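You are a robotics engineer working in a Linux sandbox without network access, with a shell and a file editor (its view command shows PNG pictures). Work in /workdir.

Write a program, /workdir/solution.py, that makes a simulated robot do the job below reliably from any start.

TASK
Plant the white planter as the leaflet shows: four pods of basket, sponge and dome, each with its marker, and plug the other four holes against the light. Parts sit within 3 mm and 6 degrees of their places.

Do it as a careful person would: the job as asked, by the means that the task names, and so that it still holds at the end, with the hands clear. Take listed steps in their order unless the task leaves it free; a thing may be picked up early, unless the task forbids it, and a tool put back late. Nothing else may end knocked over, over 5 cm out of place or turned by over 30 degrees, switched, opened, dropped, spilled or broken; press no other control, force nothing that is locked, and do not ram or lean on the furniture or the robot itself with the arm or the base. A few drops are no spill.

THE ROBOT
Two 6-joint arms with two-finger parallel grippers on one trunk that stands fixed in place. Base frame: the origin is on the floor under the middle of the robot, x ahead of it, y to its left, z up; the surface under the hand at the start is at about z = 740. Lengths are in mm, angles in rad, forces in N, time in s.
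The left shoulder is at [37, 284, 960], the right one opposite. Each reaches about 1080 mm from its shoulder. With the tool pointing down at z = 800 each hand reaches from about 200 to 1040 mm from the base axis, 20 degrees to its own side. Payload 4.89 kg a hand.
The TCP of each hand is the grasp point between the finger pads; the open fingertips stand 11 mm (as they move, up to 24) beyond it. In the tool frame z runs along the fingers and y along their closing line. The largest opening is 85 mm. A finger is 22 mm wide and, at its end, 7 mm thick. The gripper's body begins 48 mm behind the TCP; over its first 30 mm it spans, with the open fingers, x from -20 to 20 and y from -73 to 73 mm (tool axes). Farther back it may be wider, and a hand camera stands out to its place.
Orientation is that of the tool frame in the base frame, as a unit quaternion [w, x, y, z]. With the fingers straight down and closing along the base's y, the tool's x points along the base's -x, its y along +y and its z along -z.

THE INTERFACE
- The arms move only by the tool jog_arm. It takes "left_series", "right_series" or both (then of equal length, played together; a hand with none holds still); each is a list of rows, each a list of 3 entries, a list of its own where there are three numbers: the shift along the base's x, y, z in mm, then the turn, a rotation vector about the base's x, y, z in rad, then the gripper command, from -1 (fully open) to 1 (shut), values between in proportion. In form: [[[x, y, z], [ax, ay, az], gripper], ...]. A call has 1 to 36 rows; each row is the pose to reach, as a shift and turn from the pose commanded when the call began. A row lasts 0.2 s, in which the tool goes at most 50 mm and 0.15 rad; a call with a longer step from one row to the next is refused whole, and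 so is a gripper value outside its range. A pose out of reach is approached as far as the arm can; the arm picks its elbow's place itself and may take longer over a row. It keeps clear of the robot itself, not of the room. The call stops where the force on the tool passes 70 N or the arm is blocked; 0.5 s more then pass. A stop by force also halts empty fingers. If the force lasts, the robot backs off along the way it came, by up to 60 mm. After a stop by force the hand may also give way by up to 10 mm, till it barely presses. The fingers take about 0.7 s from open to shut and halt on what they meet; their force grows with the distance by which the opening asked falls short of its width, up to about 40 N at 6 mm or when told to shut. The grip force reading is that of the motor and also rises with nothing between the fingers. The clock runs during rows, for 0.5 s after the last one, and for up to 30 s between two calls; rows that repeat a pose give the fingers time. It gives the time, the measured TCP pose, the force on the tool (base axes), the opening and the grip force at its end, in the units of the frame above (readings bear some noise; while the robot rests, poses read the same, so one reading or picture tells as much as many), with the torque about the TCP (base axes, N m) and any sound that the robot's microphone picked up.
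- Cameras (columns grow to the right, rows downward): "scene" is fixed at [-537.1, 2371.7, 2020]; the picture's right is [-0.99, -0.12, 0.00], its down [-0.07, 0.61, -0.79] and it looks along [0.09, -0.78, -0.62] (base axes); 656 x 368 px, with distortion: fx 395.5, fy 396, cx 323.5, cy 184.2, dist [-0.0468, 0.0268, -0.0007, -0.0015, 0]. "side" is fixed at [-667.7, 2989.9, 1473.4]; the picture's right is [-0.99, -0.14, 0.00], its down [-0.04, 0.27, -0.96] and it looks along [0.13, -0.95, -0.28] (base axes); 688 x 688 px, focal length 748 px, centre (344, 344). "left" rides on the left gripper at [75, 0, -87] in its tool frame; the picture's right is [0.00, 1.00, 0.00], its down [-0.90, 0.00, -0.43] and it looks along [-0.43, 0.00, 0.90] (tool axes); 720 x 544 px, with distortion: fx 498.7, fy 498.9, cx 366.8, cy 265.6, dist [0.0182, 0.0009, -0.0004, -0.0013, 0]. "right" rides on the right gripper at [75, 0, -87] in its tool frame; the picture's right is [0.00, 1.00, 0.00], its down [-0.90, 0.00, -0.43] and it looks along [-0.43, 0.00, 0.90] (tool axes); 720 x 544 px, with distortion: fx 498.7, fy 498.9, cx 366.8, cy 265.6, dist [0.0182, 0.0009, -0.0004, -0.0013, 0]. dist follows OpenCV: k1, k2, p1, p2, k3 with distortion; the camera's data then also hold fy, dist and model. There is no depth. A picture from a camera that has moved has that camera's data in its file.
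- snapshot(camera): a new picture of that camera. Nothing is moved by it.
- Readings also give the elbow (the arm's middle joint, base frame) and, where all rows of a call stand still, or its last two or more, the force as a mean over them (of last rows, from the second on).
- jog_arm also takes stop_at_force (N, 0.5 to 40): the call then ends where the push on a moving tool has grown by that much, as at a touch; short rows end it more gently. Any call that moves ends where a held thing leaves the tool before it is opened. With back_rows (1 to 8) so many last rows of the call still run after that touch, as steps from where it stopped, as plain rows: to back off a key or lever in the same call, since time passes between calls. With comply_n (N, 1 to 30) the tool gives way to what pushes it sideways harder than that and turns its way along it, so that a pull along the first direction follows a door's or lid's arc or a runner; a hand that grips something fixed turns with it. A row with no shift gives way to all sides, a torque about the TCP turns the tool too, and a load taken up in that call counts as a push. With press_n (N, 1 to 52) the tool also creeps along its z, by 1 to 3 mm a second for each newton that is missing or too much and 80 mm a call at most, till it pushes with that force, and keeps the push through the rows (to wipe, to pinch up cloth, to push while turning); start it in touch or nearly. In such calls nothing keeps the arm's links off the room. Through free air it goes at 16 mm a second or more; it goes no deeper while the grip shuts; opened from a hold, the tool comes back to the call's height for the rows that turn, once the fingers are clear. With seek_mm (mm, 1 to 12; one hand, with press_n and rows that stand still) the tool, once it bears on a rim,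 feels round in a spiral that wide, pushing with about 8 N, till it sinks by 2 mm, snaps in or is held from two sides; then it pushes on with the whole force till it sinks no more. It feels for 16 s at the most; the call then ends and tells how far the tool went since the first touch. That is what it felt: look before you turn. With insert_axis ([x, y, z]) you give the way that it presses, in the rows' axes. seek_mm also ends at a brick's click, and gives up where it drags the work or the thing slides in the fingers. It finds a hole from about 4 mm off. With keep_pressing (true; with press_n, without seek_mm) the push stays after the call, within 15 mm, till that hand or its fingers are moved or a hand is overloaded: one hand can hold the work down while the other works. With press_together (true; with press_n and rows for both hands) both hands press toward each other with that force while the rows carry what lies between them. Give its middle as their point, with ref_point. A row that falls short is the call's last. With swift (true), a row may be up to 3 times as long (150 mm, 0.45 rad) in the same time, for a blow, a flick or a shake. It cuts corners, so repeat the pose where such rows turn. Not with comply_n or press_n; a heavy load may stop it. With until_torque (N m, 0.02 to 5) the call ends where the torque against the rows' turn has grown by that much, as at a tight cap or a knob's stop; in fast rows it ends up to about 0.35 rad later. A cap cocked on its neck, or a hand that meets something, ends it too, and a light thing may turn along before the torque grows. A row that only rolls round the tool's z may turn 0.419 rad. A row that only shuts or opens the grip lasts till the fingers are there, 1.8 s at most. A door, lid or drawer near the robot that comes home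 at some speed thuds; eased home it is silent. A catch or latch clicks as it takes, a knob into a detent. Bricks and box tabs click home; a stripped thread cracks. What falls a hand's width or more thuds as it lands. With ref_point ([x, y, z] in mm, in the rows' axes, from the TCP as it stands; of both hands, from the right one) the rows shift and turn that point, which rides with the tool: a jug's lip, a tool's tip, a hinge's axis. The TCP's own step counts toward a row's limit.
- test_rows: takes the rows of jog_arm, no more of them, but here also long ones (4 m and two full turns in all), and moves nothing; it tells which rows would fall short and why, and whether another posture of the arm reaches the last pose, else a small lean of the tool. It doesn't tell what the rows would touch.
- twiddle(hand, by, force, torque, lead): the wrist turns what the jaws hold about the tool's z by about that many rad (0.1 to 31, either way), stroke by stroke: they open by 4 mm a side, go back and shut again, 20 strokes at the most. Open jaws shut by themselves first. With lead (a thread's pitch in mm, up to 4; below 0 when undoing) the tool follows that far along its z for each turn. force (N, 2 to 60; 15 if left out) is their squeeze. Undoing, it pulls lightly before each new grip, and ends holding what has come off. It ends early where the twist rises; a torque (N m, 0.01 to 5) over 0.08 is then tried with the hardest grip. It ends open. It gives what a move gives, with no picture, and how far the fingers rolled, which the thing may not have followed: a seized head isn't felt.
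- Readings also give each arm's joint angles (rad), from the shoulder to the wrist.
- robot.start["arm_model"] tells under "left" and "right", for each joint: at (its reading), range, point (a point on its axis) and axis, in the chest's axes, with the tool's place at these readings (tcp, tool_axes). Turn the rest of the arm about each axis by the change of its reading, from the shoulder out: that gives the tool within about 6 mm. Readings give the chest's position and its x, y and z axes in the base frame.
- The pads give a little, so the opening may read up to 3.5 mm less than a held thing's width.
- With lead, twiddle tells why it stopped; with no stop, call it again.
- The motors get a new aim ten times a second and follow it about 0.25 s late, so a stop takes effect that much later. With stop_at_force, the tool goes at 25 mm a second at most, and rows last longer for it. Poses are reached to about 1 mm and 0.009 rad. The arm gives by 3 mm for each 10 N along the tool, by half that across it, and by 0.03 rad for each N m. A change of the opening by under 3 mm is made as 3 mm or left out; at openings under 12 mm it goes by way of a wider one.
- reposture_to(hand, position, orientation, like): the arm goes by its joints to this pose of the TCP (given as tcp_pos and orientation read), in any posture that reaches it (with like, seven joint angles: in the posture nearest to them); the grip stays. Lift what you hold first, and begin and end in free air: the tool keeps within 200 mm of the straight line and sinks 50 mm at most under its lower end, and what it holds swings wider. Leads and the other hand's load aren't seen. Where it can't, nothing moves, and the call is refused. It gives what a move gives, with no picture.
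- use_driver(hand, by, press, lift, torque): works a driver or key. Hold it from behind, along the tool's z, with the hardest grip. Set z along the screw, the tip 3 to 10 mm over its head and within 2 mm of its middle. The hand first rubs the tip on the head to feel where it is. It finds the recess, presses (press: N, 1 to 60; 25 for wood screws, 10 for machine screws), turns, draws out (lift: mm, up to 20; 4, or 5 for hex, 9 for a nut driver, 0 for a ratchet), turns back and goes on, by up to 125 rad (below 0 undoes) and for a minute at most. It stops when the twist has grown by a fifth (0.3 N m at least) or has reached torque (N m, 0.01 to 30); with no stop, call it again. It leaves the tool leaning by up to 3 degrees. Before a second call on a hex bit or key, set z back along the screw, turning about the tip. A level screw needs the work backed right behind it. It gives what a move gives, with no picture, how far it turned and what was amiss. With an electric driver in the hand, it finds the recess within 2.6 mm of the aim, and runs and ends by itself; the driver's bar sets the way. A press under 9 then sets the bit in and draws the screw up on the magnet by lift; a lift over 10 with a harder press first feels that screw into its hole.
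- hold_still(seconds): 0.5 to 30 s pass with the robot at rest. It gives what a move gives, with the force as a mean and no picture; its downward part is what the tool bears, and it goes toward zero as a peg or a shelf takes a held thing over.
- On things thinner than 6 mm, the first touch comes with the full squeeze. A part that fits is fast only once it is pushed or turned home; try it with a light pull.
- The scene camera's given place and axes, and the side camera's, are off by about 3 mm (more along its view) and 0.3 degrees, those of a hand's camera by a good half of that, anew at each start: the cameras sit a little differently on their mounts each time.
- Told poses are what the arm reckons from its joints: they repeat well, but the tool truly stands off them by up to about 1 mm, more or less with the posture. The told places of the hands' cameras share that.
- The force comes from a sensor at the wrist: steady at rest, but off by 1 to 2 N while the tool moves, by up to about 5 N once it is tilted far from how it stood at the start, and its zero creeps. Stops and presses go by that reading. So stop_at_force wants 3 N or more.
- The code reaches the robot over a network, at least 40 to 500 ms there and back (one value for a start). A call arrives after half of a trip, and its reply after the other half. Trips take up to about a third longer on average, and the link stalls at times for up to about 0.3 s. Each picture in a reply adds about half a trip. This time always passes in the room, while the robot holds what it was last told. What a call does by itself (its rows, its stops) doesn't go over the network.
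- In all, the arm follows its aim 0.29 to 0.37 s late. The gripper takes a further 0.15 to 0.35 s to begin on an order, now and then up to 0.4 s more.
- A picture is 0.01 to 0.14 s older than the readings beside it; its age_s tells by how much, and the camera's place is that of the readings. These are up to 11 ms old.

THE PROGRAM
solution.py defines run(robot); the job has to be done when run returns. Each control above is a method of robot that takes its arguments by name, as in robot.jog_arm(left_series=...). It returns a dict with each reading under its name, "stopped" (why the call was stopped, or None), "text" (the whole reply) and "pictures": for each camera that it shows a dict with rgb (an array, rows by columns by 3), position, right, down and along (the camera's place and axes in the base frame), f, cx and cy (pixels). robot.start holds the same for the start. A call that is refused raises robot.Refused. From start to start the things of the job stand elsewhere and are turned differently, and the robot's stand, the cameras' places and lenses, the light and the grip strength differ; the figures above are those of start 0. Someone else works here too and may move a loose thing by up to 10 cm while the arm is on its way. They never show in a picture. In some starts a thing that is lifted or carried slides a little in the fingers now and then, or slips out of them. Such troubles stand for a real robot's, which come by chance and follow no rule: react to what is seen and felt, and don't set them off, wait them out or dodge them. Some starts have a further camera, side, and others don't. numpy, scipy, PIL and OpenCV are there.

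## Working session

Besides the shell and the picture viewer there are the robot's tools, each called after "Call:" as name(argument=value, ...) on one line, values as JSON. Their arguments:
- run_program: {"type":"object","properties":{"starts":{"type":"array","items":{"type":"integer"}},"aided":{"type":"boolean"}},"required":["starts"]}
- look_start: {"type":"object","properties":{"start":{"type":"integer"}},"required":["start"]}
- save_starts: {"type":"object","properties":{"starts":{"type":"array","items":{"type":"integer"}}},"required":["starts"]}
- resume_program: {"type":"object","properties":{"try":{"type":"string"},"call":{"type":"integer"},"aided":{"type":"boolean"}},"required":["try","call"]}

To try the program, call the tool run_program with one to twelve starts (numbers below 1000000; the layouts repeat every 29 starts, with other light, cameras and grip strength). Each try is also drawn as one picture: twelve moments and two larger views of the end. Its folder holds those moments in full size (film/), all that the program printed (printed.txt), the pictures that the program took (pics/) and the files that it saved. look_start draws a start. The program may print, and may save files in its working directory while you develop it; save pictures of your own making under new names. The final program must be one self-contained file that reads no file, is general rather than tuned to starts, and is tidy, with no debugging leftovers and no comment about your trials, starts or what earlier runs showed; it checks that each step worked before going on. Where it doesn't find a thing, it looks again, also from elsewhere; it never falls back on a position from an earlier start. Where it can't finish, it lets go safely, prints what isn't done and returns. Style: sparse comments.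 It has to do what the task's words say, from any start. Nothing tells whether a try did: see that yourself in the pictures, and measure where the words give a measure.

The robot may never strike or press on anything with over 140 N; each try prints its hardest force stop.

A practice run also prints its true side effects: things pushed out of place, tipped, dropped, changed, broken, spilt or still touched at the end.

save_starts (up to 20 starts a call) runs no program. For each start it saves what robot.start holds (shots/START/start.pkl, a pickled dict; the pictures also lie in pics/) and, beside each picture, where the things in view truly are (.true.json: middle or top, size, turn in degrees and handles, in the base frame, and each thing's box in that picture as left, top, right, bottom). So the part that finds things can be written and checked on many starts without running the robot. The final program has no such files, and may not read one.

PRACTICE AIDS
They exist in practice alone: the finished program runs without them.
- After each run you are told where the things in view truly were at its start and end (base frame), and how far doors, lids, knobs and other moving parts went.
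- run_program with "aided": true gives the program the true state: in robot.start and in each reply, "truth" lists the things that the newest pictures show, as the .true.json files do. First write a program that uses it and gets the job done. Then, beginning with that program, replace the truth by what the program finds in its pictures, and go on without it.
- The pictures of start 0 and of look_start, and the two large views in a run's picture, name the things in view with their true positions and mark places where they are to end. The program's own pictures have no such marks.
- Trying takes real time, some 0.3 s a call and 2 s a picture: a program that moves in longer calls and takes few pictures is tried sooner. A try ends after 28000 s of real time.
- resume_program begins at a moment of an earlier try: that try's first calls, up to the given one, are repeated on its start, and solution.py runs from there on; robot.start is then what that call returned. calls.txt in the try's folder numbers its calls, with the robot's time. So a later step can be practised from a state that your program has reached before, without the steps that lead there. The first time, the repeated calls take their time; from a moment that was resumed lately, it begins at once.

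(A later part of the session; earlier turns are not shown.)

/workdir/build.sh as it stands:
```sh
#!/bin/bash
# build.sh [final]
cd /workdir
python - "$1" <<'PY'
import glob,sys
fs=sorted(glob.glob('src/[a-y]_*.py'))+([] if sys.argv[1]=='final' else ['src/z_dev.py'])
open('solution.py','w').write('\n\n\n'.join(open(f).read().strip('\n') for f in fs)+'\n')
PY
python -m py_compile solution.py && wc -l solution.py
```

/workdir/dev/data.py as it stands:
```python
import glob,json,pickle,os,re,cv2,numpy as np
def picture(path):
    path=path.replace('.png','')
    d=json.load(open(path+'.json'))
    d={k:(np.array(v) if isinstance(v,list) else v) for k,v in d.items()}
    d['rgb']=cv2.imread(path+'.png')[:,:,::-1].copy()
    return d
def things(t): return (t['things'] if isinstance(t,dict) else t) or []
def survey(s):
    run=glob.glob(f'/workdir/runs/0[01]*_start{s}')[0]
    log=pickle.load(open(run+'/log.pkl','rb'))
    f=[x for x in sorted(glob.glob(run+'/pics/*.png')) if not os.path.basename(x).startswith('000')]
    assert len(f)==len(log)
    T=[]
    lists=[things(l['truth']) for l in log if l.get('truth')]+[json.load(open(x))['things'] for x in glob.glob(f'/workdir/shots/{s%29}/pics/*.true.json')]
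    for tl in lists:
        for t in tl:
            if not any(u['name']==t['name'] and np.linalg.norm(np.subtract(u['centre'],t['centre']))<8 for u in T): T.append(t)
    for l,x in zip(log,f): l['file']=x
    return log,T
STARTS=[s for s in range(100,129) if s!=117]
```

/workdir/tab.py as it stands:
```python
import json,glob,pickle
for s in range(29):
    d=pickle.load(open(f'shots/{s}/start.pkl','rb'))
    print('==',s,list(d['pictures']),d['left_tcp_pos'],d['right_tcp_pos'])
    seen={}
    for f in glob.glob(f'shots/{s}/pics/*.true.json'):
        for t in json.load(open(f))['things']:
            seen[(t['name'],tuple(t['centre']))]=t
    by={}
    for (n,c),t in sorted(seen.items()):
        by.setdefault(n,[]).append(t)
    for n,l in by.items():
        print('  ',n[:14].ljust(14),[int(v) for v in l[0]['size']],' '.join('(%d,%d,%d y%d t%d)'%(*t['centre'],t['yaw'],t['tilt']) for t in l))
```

```bash
cd /workdir && cat src/f_room.py src/g_plan.py
```

```text
# ---------------------------------------------------------------- the room as the robot knows it

def block_distance(local, block):
    """The signed distance from a block's sides, for points in the frame of its fixture."""
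    return corner_distance(abs(local[..., 0] - block.u) - block.half_u + block.corner,
                           abs(local[..., 1]) - block.half_v + block.corner) - block.corner


class Room:
    """Where the table, the planter, the boards, the leaflet and the parts are."""

    def __init__(self, views, planter):
        self.planter, self.table = planter, find_table(views)
        self.loose, self.set, self.boards = [], set(), {}
        behind = (GROUND[..., 0] > planter[0] + 120) & (GROUND[..., 0] < self.table[:, 0].max())
        self.leaflet = find_leaflet(views, [view.outline(self.planter_corners()) for view in views],
                                    behind & (abs(GROUND[..., 1] - planter[1]) < 250))
        for side in (1, -1):
            self.find_board(views, side)

    def find_board(self, views, side):
        blocks = BASKET_BOARD if side > 0 else DOME_BOARD
        pose, contrast = find_board(views, [self.cover(view) for view in views], blocks,
                                    (GROUND[..., 1] - self.planter[1]) * side > 120)
        if contrast > 0.35 or side not in self.boards:
            self.boards[side] = blocks, pose

    def align_marker_rack(self):
        """The markers that stand in the rack show its place better than its own ends do."""
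        blocks, pose = self.boards[-1]
        slots = placed(grid([75], [-108, -36, 36, 108], 0), pose)[:, :2]
        offsets = [min(part.p[:2] - slots, key=norm) for part in self.loose if part.kind.hue and part.tilt < 5]
        offsets = [offset for offset in offsets if norm(offset) < 30]
        if len(offsets) > 1:
            self.boards[-1] = blocks, pose + np.r_[np.median(offsets, axis=0), 0]

    def seated(self, kind, site, sunk=True):
        """The part as it stands when it is in its place."""
        p = placed((SLOTS if kind.hue else HOLES)[[site]], self.planter)[0]
        floor = DECK + 2.5 * (kind in (SPONGE, DOME))
        return Part(kind, [p[0], p[1], kind.seat], turn(Z, self.planter[2]), floor - kind.seat if sunk else -99)

    def parts(self, but=None):
        in_place = [self.seated(KINDS[name], site) for name, site in sorted(self.set) if name != SPONGE.name]
        return [part for part in self.loose if part is not but] + in_place

    def planter_corners(self):
        return placed(np.vstack([rounded_box(158.5, 76, 32, z, 12)[0] for z in (TABLE, RIM)]), self.planter)

    def leaflet_corners(self):
        ends = [-LEAFLET_HALF_WIDTH, LEAFLET_HALF_WIDTH]
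        return placed(np.vstack([leaflet_face(ends, TABLE), leaflet_face(ends, LEAFLET_TOP),
                                 grid(ends, [LEAFLET_HALF_DEPTH], TABLE)]), self.leaflet)

    def cover(self, view):
        """The pixels that show the planter, the leaflet or what lies beyond the table."""
        return (view.outline(self.planter_corners(), grow=3) | view.outline(self.leaflet_corners(), grow=6)
                | ~view.outline(self.table))

    def evidence(self, view, kind, others=(), high=False):
        """How much each pixel speaks for such a part, NaN where that can't be told; high: above the deck."""
        image, hidden, taken = against_wood(view, kind), self.cover(view), view.outlines(others, grow=2)
        if high:
            bare = view.outline(placed(rounded_box(152, 69.5, 28, DECK, 12)[0], self.planter)) & ~taken
            for centres, radius in ((HOLES, HOLE_RADIUS + 1), (SLOTS, RING_RADIUS + 1.5)):
                for centre in centres:
                    bare &= ~view.outline(placed(centre + radius * RING, self.planter))
            image, hidden = np.where(bare, against_deck(view, kind, bare & ~view.hidden), image), hidden & ~bare
        return view.seen(image, hidden | taken)

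    def blocks(self):
        return [([PLANTER], self.planter)] + list(self.boards.values())

    def level(self, points, margin=0.0):
        """The height of what lies under these points, the fixtures grown by the margin."""
        level = np.full(np.shape(points)[:-1], TABLE)
        for blocks, pose in self.blocks():
            local = within(points, pose)
            for block in blocks:
                level = np.where(block_distance(local, block) < margin, np.maximum(level, block.top), level)
        return level

    def unsupported(self, part):
        """By how much the part would hover over, or be sunk into, what it stands on."""
        points = part.points()
        return max(-(points[:, 2] - self.level(points, -4)).min(), (points[:, 2] - self.level(points, 4)).min(), 0)

    def leaflet_distance(self, points):
        u, v, z = np.moveaxis(within(points, self.leaflet), -1, 0)
        face = ((z - TABLE) * LEAFLET_SLOPE - LEAFLET_HALF_DEPTH - v) / np.hypot(1, LEAFLET_SLOPE)
        return corner_distance(abs(u) - LEAFLET_HALF_WIDTH, np.maximum(face, z - LEAFLET_TOP)) - 8

    def planter_distance(self, points):
        side, z = block_distance(within(points, self.planter), PLANTER), points[..., 2]
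        return np.minimum(corner_distance(side, z - DECK), corner_distance(abs(side + 2) - 2, z - RIM))

    def distance(self, points, parts):
        """How far the points are from everything that the arm must not touch."""
        x, y, z = np.moveaxis(points, -1, 0)
        gaps = [z - TABLE, y - self.table[:, 1].min() - 10, corner_distance(np.hypot(x, y) - 130, z - 1100),
                self.leaflet_distance(points), self.planter_distance(points)]
        for blocks, pose in self.boards.values():
            local = within(points, pose)
            gaps += [corner_distance(block_distance(local, block) - 1.5, z - block.top) for block in blocks]
        return np.minimum(np.min(gaps, axis=0), parts_distance(points, parts, 110))

    def standing(self, kind, spot):
        """The ways in which a part could stand upright at the spot: on a surface or sunk in a rack."""
        for level in {float(self.level(spot, margin)) for margin in (-6, 6)}:
            in_rack = BOARD < level < DECK
            if kind.hue and in_rack:
                yield from (Part(kind, [*spot[:2], level + 15], turn(Z, yaw), -15) for yaw in (-90, -45, 0, 45))
            elif not kind.hue:
                yield Part(kind, [*spot[:2], level + kind.half], np.eye(3))
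                if in_rack and kind in (BASKET, SPONGE):
                    yield Part(kind, [*spot[:2], BOARD + kind.half], np.eye(3), level - BOARD - kind.half)

    def fit_part(self, views, images, kind, spot, tries=6):
        """The resting pose near the spot that fits the pictures best; upright unless they speak against it."""
        guesses = list(poses_to_try(kind, spot))
        coarse = [Patch(view, image, guesses[0], 64) for view, image in zip(views, images)]
        guesses.sort(key=lambda guess: unexplained(coarse, guess))
        distinct = []
        for guess in guesses:
            if len(distinct) < tries and all(angle(guess.axis, other.axis) > 40 for other in distinct):
                distinct.append(guess)

        def cost(part, patches):
            area = sum(patch.draw(part).sum() * patch.mm ** 2 for patch in patches)
            doubt = 0.025 + 0.015 * max(self.unsupported(part) - 2, 0) if part.tilt > 0.01 else 0
            return unexplained(patches, part) + doubt * area

        def improved(part, patches, blurs, upright):
            slides = np.eye(6)[[0, 1, 5] if kind.hue else [0, 1]] * [1, 1, 1, 1, 1, 0.15]
            return fit_outline(patches, part, slides if upright else free_moves(part), blurs)

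        fits = []
        for upright, group in ((True, list(self.standing(kind, spot))), (False, distinct)):
            group = [improved(guess, coarse, (3, 3, 2, 2, 1.5, 1.5), upright) for guess in group]
            fits += [(fit, upright) for fit in sorted(group, key=lambda fit: cost(fit, coarse))[:2]]
        centre = min((fit for fit, _ in fits), key=lambda fit: cost(fit, coarse))
        fine = [Patch(view, image, centre, 128) for view, image in zip(views, images)]
        part = min((improved(fit, fine, (1.2, 0.8, 0.8), upright) for fit, upright in fits),
                   key=lambda fit: cost(fit, fine))
        part.misfit = misfit(fine, part)
        return fin_direction(views, part) if kind is PLUG else part

    def find_parts(self, views, kinds, high=False):
        """Adds the loose parts of these kinds that the views show on the table or, if high, on the deck."""
        floor = DECK if high else TABLE
        for look in (*MARKERS, *((BASKET, DOME, PLUG) if high else (DOME,)), SPONGE):
            family = [look] if high or look is not DOME else [BASKET, DOME, PLUG]
            if not any(kind in kinds for kind in family):
                continue
            images = [self.evidence(view, look, self.parts(), high) for view in views]
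            if look.hue:
                spots = spots_of(views, [thickened(image, 9) for image in images], floor + np.r_[3, 20:90:15], 5)
            else:
                spots = spots_of(views, images, floor + np.r_[6:60:10], 7)
            for spot in spots[:6 * len(family)]:
                if parts_distance(spot, self.parts(), 60) < 6:
                    continue
                kind = family[0] if len(family) == 1 else kind_by_brightness(views, images, spot)
                part = self.fit_part(views, images, kind, spot, tries=4)
                if (kind in kinds and part.misfit < 0.6 and parts_distance(part.p, self.parts(), 60) > 4
                        and (part.cut > -99 or self.unsupported(part) < 9)):
                    self.loose.append(part)
        for kind in kinds:
            for surplus in sorted(self.loose_of(kind), key=lambda part: part.misfit)[self.left_of(kind):]:
                self.loose.remove(surplus)

    def loose_of(self, kind):
        return [part for part in self.loose if part.kind is kind]

    def left_of(self, kind):
        """How many parts of this kind are not yet in place."""
        return (1 if kind.hue else 4) - sum(name == kind.name for name, _ in self.set)
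# ---------------------------------------------------------------- ways, viewpoints and grasps

JOINT_RADII = [66, 66, 72, 60, 78]
MAX_TOOL_TILT = 63.0


def hand_spheres(opening):
    """The gripper and its camera as spheres (x, y, z, radius) in the tool's frame."""
    inner, tip, link = opening / 2, finger_reach(opening), min(73, opening / 2 + 45)
    widths = (-11, -5.5, 0, 5.5, 11)
    half = [(x, y, tip - back, 0) for x in widths for y in (inner, inner + 7) for back in (0, 7, 16, 26, 36)]
    half += [(x, inner + 14.5, tip - back, 0) for x in widths for back in (7, 18, 30)]
    half += [(0, inner + 13, tip - 44, 15), (0, inner + 20, tip - 58, 19), (0, link - 19, -58, 24), (0, 22, -68, 24)]
    middle = [(0, 0, -104, 44), (0, 0, -140, 44), (0, 0, -180, 50), (52, 0, -97, 34), (76, 0, -95, 34)]
    return np.vstack([half, np.multiply(half, [1, -1, 1, 1]), middle])


def clearance(room, arm, poses, opening, parts, held=None):
    """For each pose, the least distance of the arm, and of what it holds, from everything else."""
    hand = hand_spheres(opening)
    if held is not None:
        hand = np.vstack([hand, np.pad(held.points()[::2], ((0, 0), (0, 1)))])
    points = np.array([np.vstack([p + hand[:, :3] @ R.T, arm.posture(p, R).joints]) for p, R in poses])
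    off = points - arm.rest * [1, -1, 1]
    other_arm = corner_distance(np.hypot(off[..., 0], off[..., 1]) - 95, -25 - off[..., 2])
    return (np.minimum(room.distance(points, parts), other_arm) - np.r_[hand[:, 3], JOINT_RADII]).min(axis=1)


def route(room, arm, p, R):
    """Poses that lead there, straight or over the top of things; None if there is no such way."""
    parts, start, goal = room.parts(), (arm.p, arm.R), (p, R)
    step = 45 if arm.held is None else 32

    def gaps(poses):
        return clearance(room, arm, poses, arm.opening, parts, arm.held)

    def fine(a, b, need):
        poses = arm.way(*a, *b, step=18)
        return all(arm.reaches(*pose) for pose in poses[1:]) and (gaps(poses) >= need(np.array([q for q, _ in poses]))).all()

    first, last = gaps([start, goal])
    if fine(start, goal, lambda q: np.minimum(24, np.minimum(first + 0.2 * np.linalg.norm(q - arm.p, axis=1),
                                                             last + 0.2 * np.linalg.norm(q - p, axis=1)) - 2)):
        return arm.way(*start, *goal, step)
    for back, height in itertools.product((0, 70, 150), (830, 870, 910, 950, 1000, 1060, 1130)):
        up, over = (((q - back * unit((q - arm.base) * [1, 1, 0])) * [1, 1, 0] + max(q[2], height) * Z, axes)
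                    for q, axes in (start, goal))
        if (min(gaps([up, over])) >= 22 and fine(start, up, lambda q: min(first, 10) - 3)
                and fine(over, goal, lambda q: min(last, 10) - 3) and fine(up, over, lambda q: 20)):
            legs = [arm.way(*a, *b, size) for a, b, size in ((start, up, 30), (up, over, step), (over, goal, 28))
                    if norm(a[0] - b[0]) + 100 * norm(a[1] - b[1]) > 0.5]
            return [pose for leg in legs for pose in leg + leg[-1:]][:-1]
    return None


def sight_gap(room, eye, target, parts):
    """How far the line of sight through the target, down to the table, keeps from what would hide or back it."""
    level = DECK if target[2] > DECK - 30 and room.level(target) == DECK else TABLE
    end = eye + (target - eye) * (eye[2] - level) / max(eye[2] - target[2], 1)
    line = np.linspace(eye, end, 40)
    gap = np.minimum(room.leaflet_distance(line), parts_distance(line, parts, 70)).min()
    if level == TABLE:
        edge = min((end - room.table.min(axis=0))[:2].min(), (room.table.max(axis=0) - end)[:2].min())
        gap = min(gap, room.planter_distance(line).min(), edge)
    return gap


def viewpoints(room, arm, target, tilt, distance, azimuth=None, earlier=(), parts=None):
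    """Tool poses for a look at the target, the best first: as near the wishes as may be, unlike earlier views."""
    now, options = arm.posture(arm.p, arm.R).twist, []
    for turned, lean, scale in itertools.product(range(0, 360, 20), (1, 0.7, 0.4, 0), (1, 1.3, 1.7)):
        toward = leaning(turned, tilt * lean)
        p, R = arm.viewpoint(target, toward, distance * scale, turned - 180, above=7)
        if arm.reaches(p, R):
            twist = arm.posture(p, R).twist
            cost = 3 * (1 - lean) + 2.5 * (scale - 1) + abs(twist - now) / 200 + (twist / 130) ** 2
            cost += sum(max(0, 1.3 * tilt - angle(toward, view.at - target)) / (0.3 * tilt) for view in earlier)
            if azimuth is not None:
                cost += angle(heading(turned), heading(azimuth)) / 15
            if parts is not None:
                cost += np.clip(28 - sight_gap(room, target + toward * distance * scale, target, parts), 0, 45) / 9
            options.append((cost, p, R))
    for _, p, R in sorted(options, key=lambda option: option[0]):
        if clearance(room, arm, [(p, R)], arm.opening, room.parts())[0] > 26:
            yield p, R


# piece: the one that is gripped; height: where on the axis; depth: how far the fingertips should reach past that;
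# asks: the openings that are asked in turn until the grip bites; fits: whether the part can be set in its place so.
Grip = namedtuple("Grip", "piece height width depth asks flat fits")
GRIPS = {"basket": [Grip(1, 22.75, 41.5, 9, [36], False, True), Grip(0, -14, 23, 8, [19], False, False)],
         "sponge": [Grip(0, 14, 23.5, 9, [20], False, True), Grip(0, -10, 19, 8, [15.5], False, False)],
         "dome": [Grip(2, 1.5, 33, 7.5, [37.5, 34.4, 31.3], False, True), Grip(1, -9, 39, 7, [37.5, 34.4], False, False)],
         "plug": [Grip(2, 6, 3, 4.9, [0], True, True), Grip(1, -2.5, 39.5, 6, [35], False, False)],
         "marker": [Grip(3, 34, 3, 9, [0], True, True), Grip(2, -2, 5, 4, [0], False, True)]}
MAX_DROP = {"basket": 17, "sponge": 30, "dome": 2, "plug": 2, "marker": 12}
Plan = namedtuple("Plan", "cost grip p R opening site")


def family(kind):
    return kind.name.split()[-1]


@functools.cache
def grasps(name):
    """The tool poses, in the part's frame, at which the pads meet nothing but the gripped piece."""
    pieces, found = pieces_of(KINDS[name], -99), []
    for grip in GRIPS[family(KINDS[name])]:
        rest = np.vstack([np.zeros((0, 3))] + [piece for i, piece in enumerate(pieces) if i != grip.piece])
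        tip = finger_reach(grip.width)
        for azimuth, lean in itertools.product((0, 180) if grip.flat else range(0, 360, 15), range(-180, 180, 10)):
            R = tool_axes(-leaning(azimuth, lean), heading(azimuth + 90))
            for aside, share in itertools.product((0, -5, 5, -8, 8), (1, 0.7, 0.45)):
                p = grip.height * Z - R @ [aside, 0, tip - share * grip.depth]
                x, y, z = ((rest - p) @ R).T
                if not ((abs(y) > grip.width / 2 - 0.5) & (abs(x) < 13) & (z < tip + 2) | (z < -44)).any():
                    cost = 2 * (1 - share) + (aside / 7) ** 2 + (0 if grip.fits else 1) + 2 * (grip.width == 5)
                    found.append((cost, grip, lean, p, R))
    return found


def in_hand(part, p, R):
    """The part in the frame of a tool at this pose."""
    return Part(part.kind, (part.p - p) @ R, R.T @ part.R)


def release_opening(grip):
    return max(grip.width + 9, 16)


def plan_placing(room, arm, held, grip, sites, parts):
    """The best (cost, site, tool place, tool axes) for letting the held part go in one of the sites, or None."""
    kind, options = held.kind, []
    hand = hand_spheres(release_opening(grip))
    lowest = ((hand[:, :3] - held.p) @ held.axis - hand[:, 3]).min()
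    drop = max(0, RIM + 1 - (kind.seat + lowest))
    if drop > MAX_DROP[family(kind)] or angle(held.axis, -Z) > MAX_TOOL_TILT:
        return None
    for site, yaw in itertools.product(sites, (0, 180) if kind.plate else range(0, 360, 15)):
        seated = room.seated(kind, site)
        R = turn(Z, yaw) @ seated.R @ held.R.T
        p = seated.p + drop * Z - R @ held.p
        if arm.reaches(p, R) and arm.reaches(p + 70 * Z, R):
            cost = drop / 25 + (arm.posture(p, R).twist / 110) ** 2 + 3 * (bool(kind.hue) and yaw == 180)
            options.append((cost + (R[:, 2] @ unit(arm.base - p) + 0.5) * 0.6, site, p, R))
    for option in sorted(options, key=lambda option: option[0]):
        p, R = option[2:]
        gaps = clearance(room, arm, [(p, R), (p + 30 * Z, R), (p - 45 * R[:, 2], R)], release_opening(grip), parts)
        if gaps[0] > 0.5 and min(gaps[1:]) > 9:
            return option
    return None


def plan_grasp(room, arm, part, sites):
    """The best way to take the part so that it can be set in a site or, failing that, laid down better."""
    parts, placings, best, options = room.parts(but=part), {}, None, []
    if not part.kind.plate and part.tilt > 1:
        part = part.moved(part.p, pointing(part.axis, Z))
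    for cost, grip, lean, p, R in grasps(part.kind.name):
        p, R = part.p + part.R @ p, part.R @ R
        tilt = np.degrees(np.arccos(np.clip(-R[2, 2], -1, 1)))
        if tilt < MAX_TOOL_TILT - 8:
            direct = grip.fits and abs(lean) < MAX_TOOL_TILT
            cost += (tilt / 45) ** 2 + 3 * R[2, 1] ** 2 + ((lean / 45) ** 2 if direct else 9 + abs(lean) / 30)
            options.append((cost + 0.25 * (1 + R[0, 0]), grip, lean, p, R, direct))
    for cost, grip, lean, p, R, direct in sorted(options, key=lambda option: option[0]):
        if best and cost > best.cost - 0.2:
            break
        back = p - 40 * R[:, 2]
        if not (arm.reaches(p, R) and arm.reaches(back, R) and arm.reaches(p + 55 * Z, R)):
            continue
        cost += 0.3 * (arm.posture(p, R).twist / 110) ** 2
        site = None
        if direct:
            held = in_hand(part, p, R)
            key = (grip.height, lean, round(held.p[0]), round(held.p[2]), part.kind.plate and round(held.R[0, 0] + held.R[1, 0] / 3, 1))
            if key not in placings:
                placings[key] = plan_placing(room, arm, held, grip, sites, parts)
            cost, site = (cost + placings[key][0], placings[key][1]) if placings[key] else (cost + 9, None)
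        for extra, opening in ((0, max(grip.width + 15, 24)), (0.8, max(grip.width + 9, 14))):
            if best and cost + extra > best.cost:
                break
            lower = finger_reach(grip.width) - finger_reach(opening)
            gaps = clearance(room, arm, [(p + (lower - d) * R[:, 2], R) for d in (0, 8, 20, 40)], opening, parts)
            total = cost + extra + max(0, 5 - gaps.min()) ** 2 / 5
            if gaps.min() > 0.2 and gaps[-1] > 5 and (best is None or total < best.cost):
                best = Plan(total, grip, p, R, opening, site)
    return best


def inspection_poses(room, arm, R, then):
    """Tool places, the best first, at which the camera sees the held part against bare wood."""
    parts, options = room.parts(), []
    for dx, dy, z in itertools.product(range(-160, 161, 40), range(-160, 161, 40), (TABLE + 105, TABLE + 165)):
        p = np.array([arm.p[0] + dx, arm.p[1] + dy, z - (R @ arm.held.p)[2]])
        part = arm.carried(p, R)
        if arm.reaches(p, R) and room.level(part.p) < DECK:
            gap = sight_gap(room, p + R @ arm.camera_at, part.p, parts)
            options.append(((norm(p - arm.p) + norm(then - p)) / 150 + max(0, 55 - gap) / 14, p))
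    for _, p in sorted(options, key=lambda option: option[0]):
        if clearance(room, arm, [(p, R)], arm.opening, parts, arm.held)[0] > 24:
            yield p, R


def resting_poses(room, arm):
    """Tool poses, the best first, for laying the held part in the open, upright or so that it is easier to take."""
    parts, kind = room.parts(), arm.held.kind
    spots = grid(np.arange(room.table[:, 0].min() + 50, 900, 30), arm.sign * np.arange(0, 540, 30), 0)
    spots[:, 2] = room.level(spots)
    space = np.minimum(parts_distance(spots + 15 * Z, parts, 110), room.leaflet_distance(spots + 60 * Z) / 1.5)
    space = np.minimum(space, room.planter_distance(spots + 60 * Z) / 1.5)
    spot_costs = np.where((room.level(spots, 32) == room.level(spots, -32)) & (space > 40) & (spots[:, 2] <= BOARD),
                          np.linalg.norm(spots - arm.p, axis=1) / 300 + (110 - np.minimum(space, 110)) / 30, np.inf)
    options = []
    for pitch, yaw in itertools.product(np.arange(-60, 61, 4), range(-120, 121, 30)):
        R = turn(Z, yaw) @ turn(Y, pitch) @ upright_tool()
        part = arm.carried(np.zeros(3), R)
        if part.tilt < 3 and not kind.hue:
            cost = 0
        else:
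            cost = 3 + (part.tilt / 20 if kind in (DOME, PLUG) else abs(part.tilt - 82) / 8) + 0.7 * part.axis[0]
        hand = hand_spheres(arm.opening)
        lowest = min(part.points()[:, 2].min() - 0.8, (hand[:, :3] @ R[2] - hand[:, 3]).min() - 2.5)
        if part.points()[:, 2].min() - lowest < 12:
            cost += (part.points()[:, 2].min() - lowest) / 5 + (yaw / 150) ** 2
            options += [(cost + spot_costs[i], spots[i] - [part.p[0], part.p[1], lowest], R)
                        for i in np.argsort(spot_costs)[:40]]
    for cost, p, R in sorted(options, key=lambda option: option[0]):
        if np.isfinite(cost) and arm.reaches(p, R) and arm.reaches(p + 50 * Z, R):
            gaps = clearance(room, arm, [(p, R), (p + 20 * Z, R)], arm.opening + 14, parts)
            if gaps[0] > 1 and gaps[1] > 12:
                yield p, R
```

```bash
cd /workdir && cat src/h_job.py src/z_dev.py dev/lib.py
```

```text
# ---------------------------------------------------------------- the job

class Job:
    def __init__(self, robot):
        self.left, self.right = Arm(robot, "left"), Arm(robot, "right")
        self.room, self.colours = None, {}

    # -------- moving and looking

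    def go(self, arm, poses, tries=12):
        """Moves to the first of these poses that there is a free way to."""
        for p, R in itertools.islice(poses, tries):
            way = route(self.room, arm, p, R)
            if way:
                self.check(arm, arm.play(way, settle=2))
                return p, R
        raise Setback("there is no free way for the arm")

    def check(self, arm, stopped):
        if arm.held is not None and not self.holds(arm):
            raise Setback(f"the {arm.held.kind.name} slipped out of the fingers")
        if stopped:
            raise Setback(f"the arm stopped: {stopped}")

    def holds(self, arm):
        return arm.opening > arm.asked + (1.2 if arm.asked == 0 else 0.35) and arm.squeeze > 1.2

    def park(self, arm):
        if norm(arm.p - arm.rest) > 20:
            self.go(arm, [(arm.rest, upright_tool())])

    def use(self, arm):
        self.park(self.right if arm is self.left else self.left)
        return arm

    def view(self, arm, target, tilt, distance, **wishes):
        arm.asked = 85.0 if clearance(self.room, arm, [(arm.p, arm.R)], 85, self.room.parts())[0] > 5 else arm.asked
        self.go(arm, viewpoints(self.room, arm, np.array(target, float), tilt, distance, **wishes))
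        arm.set_opening(85.0)
        return arm.look()

    def overview(self, arm, y):
        """Two looks from high above, for which nothing about the table need be known."""
        views = []
        for x, tilt, distance in ((490, 5, 600), (780, 22, 640)):
            arm.play(arm.way(arm.p, arm.R, *arm.viewpoint(np.array([x, y, TABLE]), leaning(180, tilt), distance, 0, 8)))
            views.append(arm.look())
        arm.play(arm.way(arm.p, arm.R, arm.rest, upright_tool()))
        return views

    def survey(self):
        views = self.overview(self.right, -280) + self.overview(self.left, 230)
        pose = find_planter(views)
        if pose is None:
            views += self.overview(self.left, 30)
            pose = find_planter(views)
        if pose is None:
            raise Setback("the planter was not found")
        self.room = Room(views, pose)
        for arm in (self.right, self.left):
            self.calibrate(self.use(arm))
            for view in views:
                view.mount(view.arm.mount_error)
            self.scan(arm, [view for view in views if view.arm is arm])

    def calibrate(self, arm):
        """Fixes the planter's pose, and how the camera sits on the hand, from three sides."""
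        room = self.room
        middle = np.array([*room.planter[:2], DECK])
        views = [self.view(arm, middle, tilt, distance, azimuth=azimuth)
                 for azimuth, tilt, distance in ((180 + 80 * arm.sign, 18, 300), (180, 5, 280), (180 - 80 * arm.sign, 18, 300))]
        pose = max((fit_planter(views, room.planter + [0, 0, flip]) for flip in (0, 180)), key=lambda fit: fit[1])[0]
        room.planter, count = fit_planter(views, pose, (4, 2.5, 2, 2), calibrate=True)
        if count < 200:
            raise Setback("the planter's holes were not found")
        self.read_rings(views)

    def read_rings(self, views):
        """Which slot has the ring of which marker's colour."""
        points = placed(np.vstack([slot + 6.7 * RING for slot in SLOTS]), self.room.planter)
        pale, green = (known_mean(np.array([sample(view.seen(getattr(view, name)), view.project(points))
                                            for view in views]).reshape(len(views), 8, -1), (0, 2), 0)
                       for name in ("pale", "green"))
        colours = np.column_stack([pale, green])
        ringed = np.argsort(-np.linalg.norm(colours - np.median(colours, axis=0), axis=1))[:4]
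        hues = unit([marker.hue for marker in MARKERS])
        order = max(itertools.permutations(ringed), key=lambda slots: (unit(colours[list(slots)]) * hues).sum())
        self.colours = {marker.name: int(slot) for marker, slot in zip(MARKERS, order)}

    def scan(self, arm, views=()):
        """Finds the board and the loose parts on this arm's side anew."""
        room = self.room
        x, y, _ = room.boards[arm.sign][1]
        middle = (x, y - 20 * arm.sign, TABLE + 20)
        views = list(views) + [self.view(arm, middle, tilt, 470, azimuth=azimuth)
                               for azimuth, tilt in ((180 + 70 * arm.sign, 24), (180, 22), (180 - 70 * arm.sign, 16))]
        room.find_board(views, arm.sign)
        room.loose = [part for part in room.loose if (part.p[1] - room.planter[1]) * arm.sign < 0]
        room.find_parts(views, [kind for kind in KINDS.values() if room.left_of(kind)])
        room.align_marker_rack()

    def examine(self, arm, part):
        """The part's pose from close by."""
        room, high, views, images = self.room, part.p[2] > DECK, [], []
        others = room.parts(but=part)
        for _ in range(3):
            views.append(self.view(arm, part.p, 45, 200, earlier=views, parts=others))
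            images.append(room.evidence(views[-1], part.kind, others, high))
            if len(views) > 1:
                found = room.fit_part(views, images, part.kind, part.p)
                if found.misfit < 0.25:
                    break
        if found.misfit > 0.45:
            raise Setback(f"the {part.kind.name} is no longer where it was")
        found.failures = part.failures
        room.loose[room.loose.index(part)] = found
        return found

    # -------- taking a part

    def take(self, arm, part, plan):
        room, grip = self.room, plan.grip
        arm.set_opening(plan.opening)
        self.go(arm, [(plan.p - 40 * plan.R[:, 2], plan.R)])
        view = arm.look()
        patch = [Patch(view, room.evidence(view, part.kind, room.parts(but=part), part.p[2] > DECK), part, 128)]
        seen = fit_outline(patch, part, np.eye(6)[:2], (2, 1.2, 0.8, 0.8), stiffness=1.0)
        if misfit(patch, seen) > 0.5 or norm(seen.p - part.p) > 5:
            raise Setback(f"the {part.kind.name} is no longer where it was")
        p = plan.p + seen.p - part.p
        self.check(arm, arm.home_in(p - 20 * plan.R[:, 2], plan.R, 8))
        if arm.home_in(p, plan.R, 3.5, stop_at_force=5):
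            if norm(arm.at - p) > 4:
                raise Setback(f"the fingers met something on the way to the {part.kind.name}")
            arm.slide(0.5 * Z, 1)
        for ask in grip.asks:
            arm.set_opening(ask)
            if arm.squeeze > 2.5:
                break
        if not self.holds(arm) or abs(arm.opening - grip.width) > 7:
            raise Setback(f"the {part.kind.name} was not gripped")
        room.loose.remove(part)
        arm.held = in_hand(seen, arm.at, arm.axes)
        arm.held.failures = part.failures
        anchor = arm.held.p + grip.height * arm.held.axis
        arm.held.p[1] -= anchor[1]
        rises = np.cumsum([1, 2, 3, 4, 5, 6, 8, 10, 10, 6])
        self.check(arm, arm.play([(arm.p + rise * Z, arm.R) for rise in rises]))

    def measure_held(self, arm, view, grip):
        """Where the part truly sits between the fingers."""
        room, (at, axes) = self.room, view.tool
        part = arm.carried(at, axes)
        patch = [Patch(view, room.evidence(view, part.kind, room.parts(), room.level(part.p) == DECK), part, 160)]
        swing = axes[:, 1] / 25
        moves = np.vstack([np.column_stack([axes.T, np.zeros((3, 3))]),
                           np.r_[np.cross(swing, -grip.height * part.axis), swing]])
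        part = fit_outline(patch, part, moves, (2.5, 2, 1.2, 0.8, 0.6, 0.6), stiffness=np.array([0.3, 2, 0.12, 0.25]))
        held = in_hand(part, at, axes)
        held.failures, held.misfit = arm.held.failures, misfit(patch, part)
        return held

    # -------- putting it down

    def let_go(self, arm, opening):
        arm.held = None
        arm.set_opening(opening)
        arm.slide(-45 * arm.R[:, 2], 12)

    def insert(self, arm, grip, sites):
        room, kind = self.room, arm.held.kind
        for attempt in range(3):
            placing = plan_placing(room, arm, arm.held, grip, sites, room.parts())
            if placing is None:
                return False
            self.go(arm, inspection_poses(room, arm, placing[3], placing[2]))
            arm.held = self.measure_held(arm, arm.look(), grip)
            placing = plan_placing(room, arm, arm.held, grip, sites, room.parts())
            if placing is None:
                return False
            _, site, p, R = placing
            entry = RIM + kind.half - arm.carried(p, R).p[2]
            self.go(arm, [(p + (entry + 20) * Z, R)])

            view = arm.look()
            covered = view.outlines(room.parts() + [arm.carried(*view.tool)], grow=5)
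            pose, count = fit_planter([view], room.planter, (4, 2.5, 2), covered=[covered], doubt=1.0)
            local = (SLOTS if kind.hue else HOLES)[[site]]
            p = p + placed(local, pose)[0] - placed(local, room.planter)[0]
            self.check(arm, arm.home_in(p + (entry + 2) * Z, R, 6, settle=2))
            stopped = arm.home_in(p, R, 4 if kind in (BASKET, SPONGE) else 3 if kind.hue else 1.5, stop_at_force=4)
            self.check(arm, None)
            if not stopped or arm.at[2] - p[2] < min(0.4 * entry, 8):
                room.set.add((kind.name, site))
                self.let_go(arm, release_opening(grip))
                return True
            self.check(arm, arm.slide((p[2] + entry + 20 - arm.p[2]) * Z, 8))
        raise Setback(f"the {kind.name} did not go into its hole")

    def lay_down(self, arm):
        """Puts the held part on a free spot, from where it can be taken afresh."""
        p, R = self.go(arm, ((p + 25 * Z, R) for p, R in resting_poses(self.room, arm)))
        arm.home_in(p - 25 * Z, R, 3, stop_at_force=4)
        part = arm.carried(arm.at, arm.axes)
        part.failures += 1
        self.room.loose.append(part)
        self.let_go(arm, arm.opening + 14)

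    # -------- the steps

    def bring(self, kind, sites):
        room = self.room
        if not room.loose_of(kind):
            raise Setback(f"no loose {kind.name} is in sight")
        part = min(room.loose_of(kind), key=lambda part: 3 * part.failures + part.tilt / 60 + part.p[0] / 1000)
        part.failures += 1
        arm = self.use(self.left if part.p[1] > room.planter[1] else self.right)
        part = self.examine(arm, part)
        plan = plan_grasp(room, arm, part, sites)
        if plan is None:
            raise Setback(f"there is no way to take the {kind.name}")
        self.take(arm, part, plan)
        if plan.site is None or not self.insert(arm, plan.grip, sites):
            self.lay_down(arm)

    def recover(self):
        for arm in (self.left, self.right):
            if norm(arm.p - arm.rest) > 20:
                if arm.held is not None and self.holds(arm):
                    self.lay_down(arm)
                else:
                    self.let_go(arm, max(arm.asked, arm.opening + 12))
                self.scan(arm)

    def fill(self, kind, sites):
        for _ in range(3 * len(sites) + 3):
            empty = [site for site in sites if (kind.name, site) not in self.room.set]
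            if not empty:
                break
            try:
                self.bring(kind, empty)
            except Setback as setback:
                print("Trying again:", setback)
                self.recover()

    def inspect(self, arm):
        middle = np.array([*self.room.planter[:2], DECK])
        return [self.view(self.use(arm), middle, 33, 300, azimuth=azimuth) for azimuth in (130, 230)]

    def plant(self):
        self.survey()
        pods = sorted(self.colours.values())
        for kind in (BASKET, SPONGE, DOME):
            self.fill(kind, pods)
            self.inspect(self.right if kind is DOME else self.left)
        self.fill(PLUG, [site for site in range(8) if site not in pods])
        self.inspect(self.right)
        for marker in MARKERS:
            self.fill(marker, [self.colours[marker.name]])
        self.inspect(self.right)
        self.park(self.right)


def run(robot):
    Job(robot).plant()
# ======== DEV HOOKS (not in the final program)
import pickle as _pk, time as _tm, traceback as _tb
_LOG=[]; _T0=_tm.time(); _STATE={'n':0,'truth':None,'t':0}
class _Rec:
    def __init__(s,r): s.r=r; s.start=r.start; s.Refused=r.Refused; _LOG.append(('start',None,s.slim(r.start)))
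    def slim(s,o):
        o=dict(o); o['pictures']={k:{a:b for a,b in v.items() if a!='rgb'} for k,v in (o.get('pictures') or {}).items()}; return o
    def __getattr__(s,n):
        f=getattr(s.r,n)
        def g(**k):
            o=f(**k); _STATE['n']+=1; _STATE['t']=o.get('time',0); _LOG.append((n,k,s.slim(o)))
            if o.get('truth'): _STATE['truth']=o['truth']
            if o.get('stopped'): _p('   stopped:',o['stopped'][:90])
            if 'heard' in o['text']: _p('   heard:',o['text'].partition('heard:')[2].partition('\n')[0])
            return o
        return g
def _p(*a): print('[%d %.0f]'%(_STATE['n'],_STATE['t']),*a)
def _d(q): return '%s %s t%.0f az%.0f m%.2f%s'%(q.kind.name[:6],q.p.round(1).tolist(),q.tilt,np.degrees(np.arctan2(q.axis[1],q.axis[0])),q.misfit,' sunk' if q.cut>-99 else '')
def _tr(q):
    T=_STATE['truth']
    if not T: return ''
    T=T['things'] if isinstance(T,dict) else T
    c=[t for t in T if q.kind.name.split()[0] in t['name'] and 'board' not in t['name']]
    if not c: return ''
    t=min(c,key=lambda t:norm(q.p-t['centre'])); return ' | true d%s t%d y%d'%((q.p-t['centre']).round(1).tolist(),t['tilt'],t['yaw'])
def _wrap(o,n,after):
    f=getattr(o,n) if not isinstance(o,dict) else o[n]
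    def g(*a,**k):
        t=_tm.time(); r=f(*a,**k)
        try: after(r,_tm.time()-t,*a,**k)
        except Exception: _tb.print_exc()
        return r
    if isinstance(o,dict): o[n]=g
    else: setattr(o,n,g)
_G=globals()
_wrap(Job,'examine',lambda r,t,*a:_p('examine',_d(r),_tr(r)))
_wrap(Job,'scan',lambda r,t,j,arm,*a:_p('scan',arm.name,j.room.boards[arm.sign][1].round(),' '.join('%s(%d,%d t%d m%.2f)'%(q.kind.name[:4],q.p[0],q.p[1],q.tilt,q.misfit) for q in j.room.loose if (q.p[1]-j.room.planter[1])*arm.sign>0)))
_wrap(Job,'calibrate',lambda r,t,j,arm:_p('calibrate',j.room.planter.round(1),arm.mount_error[:3].round(1),j.colours.values()))
_wrap(_G,'plan_grasp',lambda r,t,room,arm,part,*a:_p('plan',r and 'c%.1f w%s open%d tool tilt %.0f lean %.0f twist %.0f site %s'%(r.cost,r.grip.width,r.opening,angle(r.R[:,2],-Z),angle(r.R[:,2],-part.axis),arm.posture(r.p,r.R).twist,r.site),'%.1fs'%t))
_wrap(Job,'take',lambda r,t,j,arm,part,plan:_p('took ask%.1f w%.1f f%.1f'%(arm.asked,arm.opening,arm.squeeze),arm.held.p.round(1)))
_wrap(Job,'measure_held',lambda r,t,j,arm,view,grip:_p('held',(r.p-arm.held.p).round(1),'rot%.1f m%.2f'%(angle(r.axis,arm.held.axis),r.misfit),_tr(r.moved(view.tool[0]+view.tool[1]@r.p,r.R))))
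_wrap(_G,'fit_planter',lambda r,t,views,pose,*a,**k:k.get('doubt') and _p('deck',(r[0]-pose).round(2),r[1]))
_f=Job.let_go
def _lg(j,arm,opening):
    if arm.held is not None: _p('release',_d(arm.carried(arm.at,arm.axes)),'F',arm.force.round(1).tolist(),'w%.1f'%arm.opening)
    _f(j,arm,opening)
Job.let_go=_lg
_run=run
def run(robot):
    try: _run(_Rec(robot))
    except Exception: _tb.print_exc(file=__import__('sys').stdout)
    finally:
        if not getattr(robot,'replay',0): _pk.dump(_LOG,open('log.pkl','wb'))
        _p('end real %.0fs cpu %.0fs'%(_tm.time()-_T0,_tm.process_time()))
import sys,glob,types,numpy as np,cv2,time
sys.path.insert(0,'/workdir/dev')
import data
src=''.join(open(f).read()+'\n' for f in sorted(glob.glob('/workdir/src/[a-y]_*.py')))
open('/tmp/built.py','w').write(src)
exec(compile(src,'/tmp/built.py','exec'),globals())
class FakeArm:
    def __init__(s,name): s.name=name; s.mount_error=np.zeros(6); s.wood=None; s.sign=1 if name=='left' else -1
def load(s,tags=None,arms=('left','right')):
    log,T=data.survey(s); A={n:FakeArm(n) for n in('left','right')}; V=[]
    for l in log:
        if (tags and l['tag'] not in tags) or l['arm'] not in arms: continue
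        a=A[l['arm']]; a.at,a.axes,a.opening=l['at'],l['axes'],l['opening']
        v=View(a,data.picture(l['file'])); v.tag=l['tag']; v.file=l['file']; V.append(v)
    return V,T,A
def truth(T,name): return [t for t in T if t['name']==name]
def sheet(ims,cols,path='/workdir/pics/m.png',scale=1):
    ims=[cv2.cvtColor(i,cv2.COLOR_GRAY2RGB) if i.ndim==2 else i for i in ims]
    ims=[cv2.resize(i,None,fx=scale,fy=scale,interpolation=cv2.INTER_AREA if scale<1 else cv2.INTER_CUBIC) for i in ims]
    while len(ims)%cols: ims.append(ims[0]*0)
    cv2.imwrite(path,np.vstack([np.hstack(ims[i:i+cols]) for i in range(0,len(ims),cols)])[:,:,::-1])
def u8(a,lo,hi): return (np.nan_to_num(np.clip((a-lo)/(hi-lo),0,1),nan=.5)*255).astype(np.uint8)
def setup(s):
    V,T,A=load(s); over=[v for v in V if v.tag.startswith('over')]
    pose=find_planter(over)
    cal={n:[v for v in V if v.tag=='cal' and v.arm.name==n] for n in A}
    pose=max((fit_planter(cal['right'],pose+[0,0,f]) for f in(0,180)),key=lambda f:f[1])[0]
    for n in A:
        pose=fit_planter(cal[n],pose,calibrate=True)[0]
    for v in V: v.mount(v.arm.mount_error)
    room=Room(over,pose); [room.find_board([v for v in V if v.tag!="cal" and v.arm.sign==k],k) for k in(1,-1)]; return V,T,A,room
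KN={'pod basket':BASKET,'sown peat sponge':SPONGE,'pod dome':DOME,'hole plug':PLUG}
KN.update({m.name:m for m in MARKERS})
def overlay(w,part,size=110,span=110,image=None):
    px=w.project(part.p); sc=size/(span*w.focal[0]/norm(part.p-w.at))
    M=np.column_stack([np.eye(2),-(px-size/2/sc)])*sc
    i=np.ascontiguousarray(cv2.warpAffine(w.rgb if image is None else cv2.cvtColor(u8(image,0,1),cv2.COLOR_GRAY2RGB),M,(size,size)).clip(0,255).astype(np.uint8))
    k=0;P=(w.project(part.points())@M[:,:2].T+M[:,2])
    for pc in part.pieces:
        cv2.polylines(i,[(cv2.convexHull(P[k:k+len(pc)].astype(np.float32))*16).astype(np.int32)],True,(255,0,0),1,cv2.LINE_AA,4); k+=len(pc)
    return i
```

```bash
cd /workdir && ./build.sh && python tab.py 2>/dev/null | head -60 | cut -c1-260
```

```text
1489 solution.py
== 0 ['scene', 'right', 'left', 'side'] [521.0, 206.9, 1113.4] [636.1, -419.5, 1046.2]
   basil marker   [28, 11, 86] (551,-384,794 y-90 t0)
   dill marker    [28, 11, 86] (623,-384,794 y-90 t0)
   hole plug      [39, 39, 20] (529,-290,759 y65 t0) (623,-317,759 y-65 t0) (695,-317,759 y-40 t0)
   pod basket     [42, 40, 48] (514,239,773 y-110 t0) (632,217,773 y-109 t0) (702,213,773 y-102 t0)
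   pod dome       [39, 39, 32] (495,-172,756 y31 t0) (602,-252,765 y154 t0) (695,-244,765 y-90 t0)
   sown peat spon [25, 24, 38] (517,385,750 y177 t84) (690,382,750 y-22 t84) (695,326,768 y-90 t0)
   thyme marker   [28, 11, 86] (695,-384,794 y-90 t0)
   white planter  [315, 150, 95] (622,-27,787 y-92 t0)
== 1 ['scene', 'right', 'left', 'side'] [636.3, 206.3, 1041.1] [635.4, -314.5, 1035.9]
   hole plug      [39, 39, 20] (549,-334,759 y-41 t0) (621,-336,759 y-16 t0)
   mint marker    [28, 11, 86] (619,-403,794 y-91 t0)
   pod basket     [42, 40, 48] (359,188,755 y-42 t77) (473,251,773 y-90 t0) (545,251,773 y-90 t0) (617,251,773 y-90 t0)
   pod dome       [39, 39, 32] (479,-260,765 y-91 t0) (551,-233,765 y-69 t0) (623,-263,765 y-91 t0)
   sown peat spon [25, 24, 38] (449,360,768 y-55 t0) (488,382,750 y-157 t84) (545,326,768 y-90 t0) (617,326,768 y-90 t0)
   thyme marker   [28, 11, 86] (547,-401,794 y-91 t0)
   white planter  [315, 150, 95] (546,10,787 y-81 t0)
== 2 ['scene', 'right', 'left', 'side'] [556.2, 220.5, 1102.1] [607.5, -395.8, 1022.3]
   dome board     [210, 300, 39] (508,-312,759 y-86 t0)
   hole plug      [39, 39, 20] (545,-318,759 y-36 t0) (616,-313,759 y-11 t0)
   mint marker    [28, 11, 86] (621,-380,794 y-86 t0)
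   pod basket     [42, 40, 48] (398,217,773 y-112 t0) (473,251,773 y-90 t0) (550,285,773 y76 t0) (617,251,773 y-90 t0)
   pod dome       [39, 39, 32] (540,-245,765 y-86 t0) (611,-240,765 y-86 t0)
   sown peat spon [25, 24, 38] (370,308,768 y-43 t0) (473,326,768 y-90 t0) (538,386,750 y19 t84) (617,326,768 y-90 t0)
   thyme marker   [28, 11, 86] (549,-384,794 y-86 t0)
   white planter  [315, 150, 95] (505,-2,787 y-65 t0)
== 3 ['scene', 'right', 'left', 'side'] [616.9, 223.4, 1094.7] [581.6, -264.2, 1089.4]
   basil marker   [28, 11, 86] (601,-384,794 y-90 t0)
   dill marker    [28, 11, 86] (673,-384,794 y-90 t0)
   hole plug      [39, 39, 20] (544,-309,751 y-63 t5) (673,-317,759 y-65 t0) (745,-317,759 y-40 t0)
   pod basket     [42, 40, 48] (517,259,752 y70 t84) (673,251,773 y-90 t0) (745,251,773 y-90 t0)
   pod dome       [39, 39, 32] (568,-119,757 y-170 t110) (644,-249,765 y-64 t0) (745,-244,765 y-90 t0)
   sown peat spon [25, 24, 38] (582,286,768 y-5 t0) (646,356,768 y-56 t0) (745,326,768 y-90 t0)
   thyme marker   [28, 11, 86] (745,-384,794 y-90 t0)
   white planter  [315, 150, 95] (717,-12,787 y103 t0)
== 4 ['scene', 'right', 'left', 'side'] [651.1, 267.2, 1029.8] [607.4, -274.8, 1105.2]
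   dill marker    [28, 11, 86] (573,-384,794 y-90 t0)
   hole plug      [39, 39, 20] (501,-317,759 y-90 t0) (564,-284,759 y-88 t0) (641,-285,759 y-117 t0)
   pod basket     [42, 40, 48] (468,247,773 y24 t0) (573,251,773 y-90 t0) (645,251,773 y-90 t0) (730,172,764 y-138 t0)
   pod dome       [39, 39, 32] (437,-223,756 y63 t0) (551,-188,760 y110 t36) (604,-189,759 y172 t26)
   sown peat spon [25, 24, 38] (519,360,768 y-4 t0) (573,326,768 y-90 t0) (645,326,768 y-90 t0)
   thyme marker   [28, 11, 86] (645,-384,794 y-90 t0)
   white planter  [315, 150, 95] (592,8,787 y9 t0)
== 5 ['scene', 'right', 'left', 'side'] [535.4, 166.4, 1115.4] [652.1, -296.3, 1056.9]
   basil marker   [28, 11, 86] (551,-384,794 y-90 t0)
   dill marker    [28, 11, 86] (623,-384,794 y-90 t0)
   hole plug      [39, 39, 20] (536,-311,759 y66 t0) (623,-317,759 y-65 t0) (695,-317,759 y-40 t0)
   pod basket     [42, 40, 48] (514,182,755 y-32 t77) (623,245,773 y-91 t0) (695,244,773 y-91 t0) (767,243,773 y-91 t0)
   pod dome       [39, 39, 32] (614,-212,765 y-156 t0) (702,-189,759 y-13 t27)
   sown peat spon [25, 24, 38] (588,380,750 y-179 t84) (625,320,768 y-91 t0) (729,378,750 y-3 t84)
   thyme marker   [28, 11, 86] (695,-384,794 y-90 t0)
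   white planter  [315, 150, 95] (656,-23,787 y-19 t0)
== 6 ['scene', 'right', 'left', 'side'] [572.0, 159.8, 1092.0] [505.8, -241.2, 1122.5]
   basil marker   [28, 11, 86] (441,-370,794 y-95 t0)
   dill marker    [28, 11, 86] (512,-376,794 y-95 t0)
   hole plug      [39, 39, 20] (415,-293,759 y-28 t0) (518,-309,759 y-70 t0) (590,-315,759 y-45 t0)
   pod basket     [42, 40, 48] (451,251,773 y-90 t0) (523,251,773 y-90 t0) (595,251,773 y-90 t0)
   pod dome       [39, 39, 32] (452,-230,765 y-95 t0) (524,-236,765 y-95 t0) (618,-184,756 y95 t0)
   sown peat spon [25, 24, 38] (451,326,768 y-90 t0) (490,390,750 y-173 t84) (589,382,750 y1 t84)
   thyme marker   [28, 11, 86] (584,-382,794 y-95 t0)
```

Call:
run_program(starts=[0], aided=true)

```text
start 0: the program ran to its end; ended at 3 s after 2 calls; force stops 0; side effects: none; picture: runs/013_start0/film.png
truly, at the start (base frame, mm): white planter middle [622.0, -27.0, 787.0], turned -92.0 degrees; pod basket middle [514.0, 239.0, 773.0], turned -110.0 degrees; sown peat sponge middle [517.0, 385.0, 750.0], turned 177.0 degrees; pod dome middle [495.0, -172.0, 756.0], turned 31.0 degrees; hole plug middle [529.0, -290.0, 759.0], turned 65.0 degrees; basil marker middle [551.0, -384.0, 794.0], turned -90.0 degrees; pod basket middle [632.0, 217.0, 773.0], turned -109.0 degrees; sown peat sponge middle [690.0, 382.0, 750.0], turned -22.0 degrees; pod dome middle [602.0, -252.0, 765.0], turned 154.0 degrees; hole plug middle [623.0, -317.0, 759.0], turned -65.0 degrees; dill marker middle [623.0, -384.0, 794.0], turned -90.0 degrees; pod basket middle [702.0, 213.0, 773.0], turned -102.0 degrees; sown peat sponge middle [695.0, 326.0, 768.0], turned -90.0 degrees; pod dome middle [695.0, -244.0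, 765.0], turned -90.0 degrees; hole plug middle [695.0, -317.0, 759.0], turned -40.0 degrees; thyme marker middle [695.0, -384.0, 794.0], turned -90.0 degrees
truly, at the end (base frame, mm): white planter middle [622.0, -27.0, 787.0], turned -92.0 degrees; pod basket middle [514.0, 239.0, 773.0], turned -110.0 degrees; sown peat sponge middle [517.0, 385.0, 750.0], turned 177.0 degrees; pod dome middle [495.0, -172.0, 756.0], turned 31.0 degrees; hole plug middle [529.0, -290.0, 759.0], turned 65.0 degrees; basil marker middle [551.0, -384.0, 794.0], turned -90.0 degrees; pod basket middle [632.0, 217.0, 773.0], turned -109.0 degrees; sown peat sponge middle [690.0, 382.0, 750.0], turned -22.0 degrees; pod dome middle [602.0, -252.0, 765.0], turned 154.0 degrees; hole plug middle [623.0, -317.0, 759.0], turned -65.0 degrees; dill marker middle [623.0, -384.0, 794.0], turned -90.0 degrees; pod basket middle [702.0, 213.0, 773.0], turned -102.0 degrees; sown peat sponge middle [695.0, 326.0, 768.0], turned -90.0 degrees; pod dome middle [695.0, -244.0, 765.0], turned -90.0 degrees; hole plug middle [695.0, -317.0, 759.0], turned -40.0 degrees; thyme marker middle [695.0, -384.0, 794.0], turned -90.0 degrees
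Traceback (most recent call last):
  File "solution.py", line 1485, in run
    try: _run(_Rec(robot))
         ~~~~^^^^^^^^^^^^^
  File "solution.py", line 1433, in run
    Job(robot).plant()
    ~~~~~~~~~~~~~~~~^^
  File "solution.py", line 1419, in plant
    self.survey()
    ~~~~~~~~~~~^^
  File "solution.py", line 1220, in survey
    views = self.overview(self.right, -280) + self.overview(self.left, 230)
            ~~~~~~~~~~~~~^^^^^^^^^^^^^^^^^^
  File "solution.py", line 1215, in overview
    views.append(arm.look())
                 ~~~~~~~~^^
  File "solution.py", line 188, in look
    self.read(reply)
    ~~~~~~~~~^^^^^^^
  File "solution.py", line 95, in read
    w, x, y, z = reply[self.name + "_orientation"]
                 ~~~~~^^^^^^^^^^^^^^^^^^^^^^^^^^^^
KeyError: 'right_orientation'
[2 0] end real 1s cpu 1s
```

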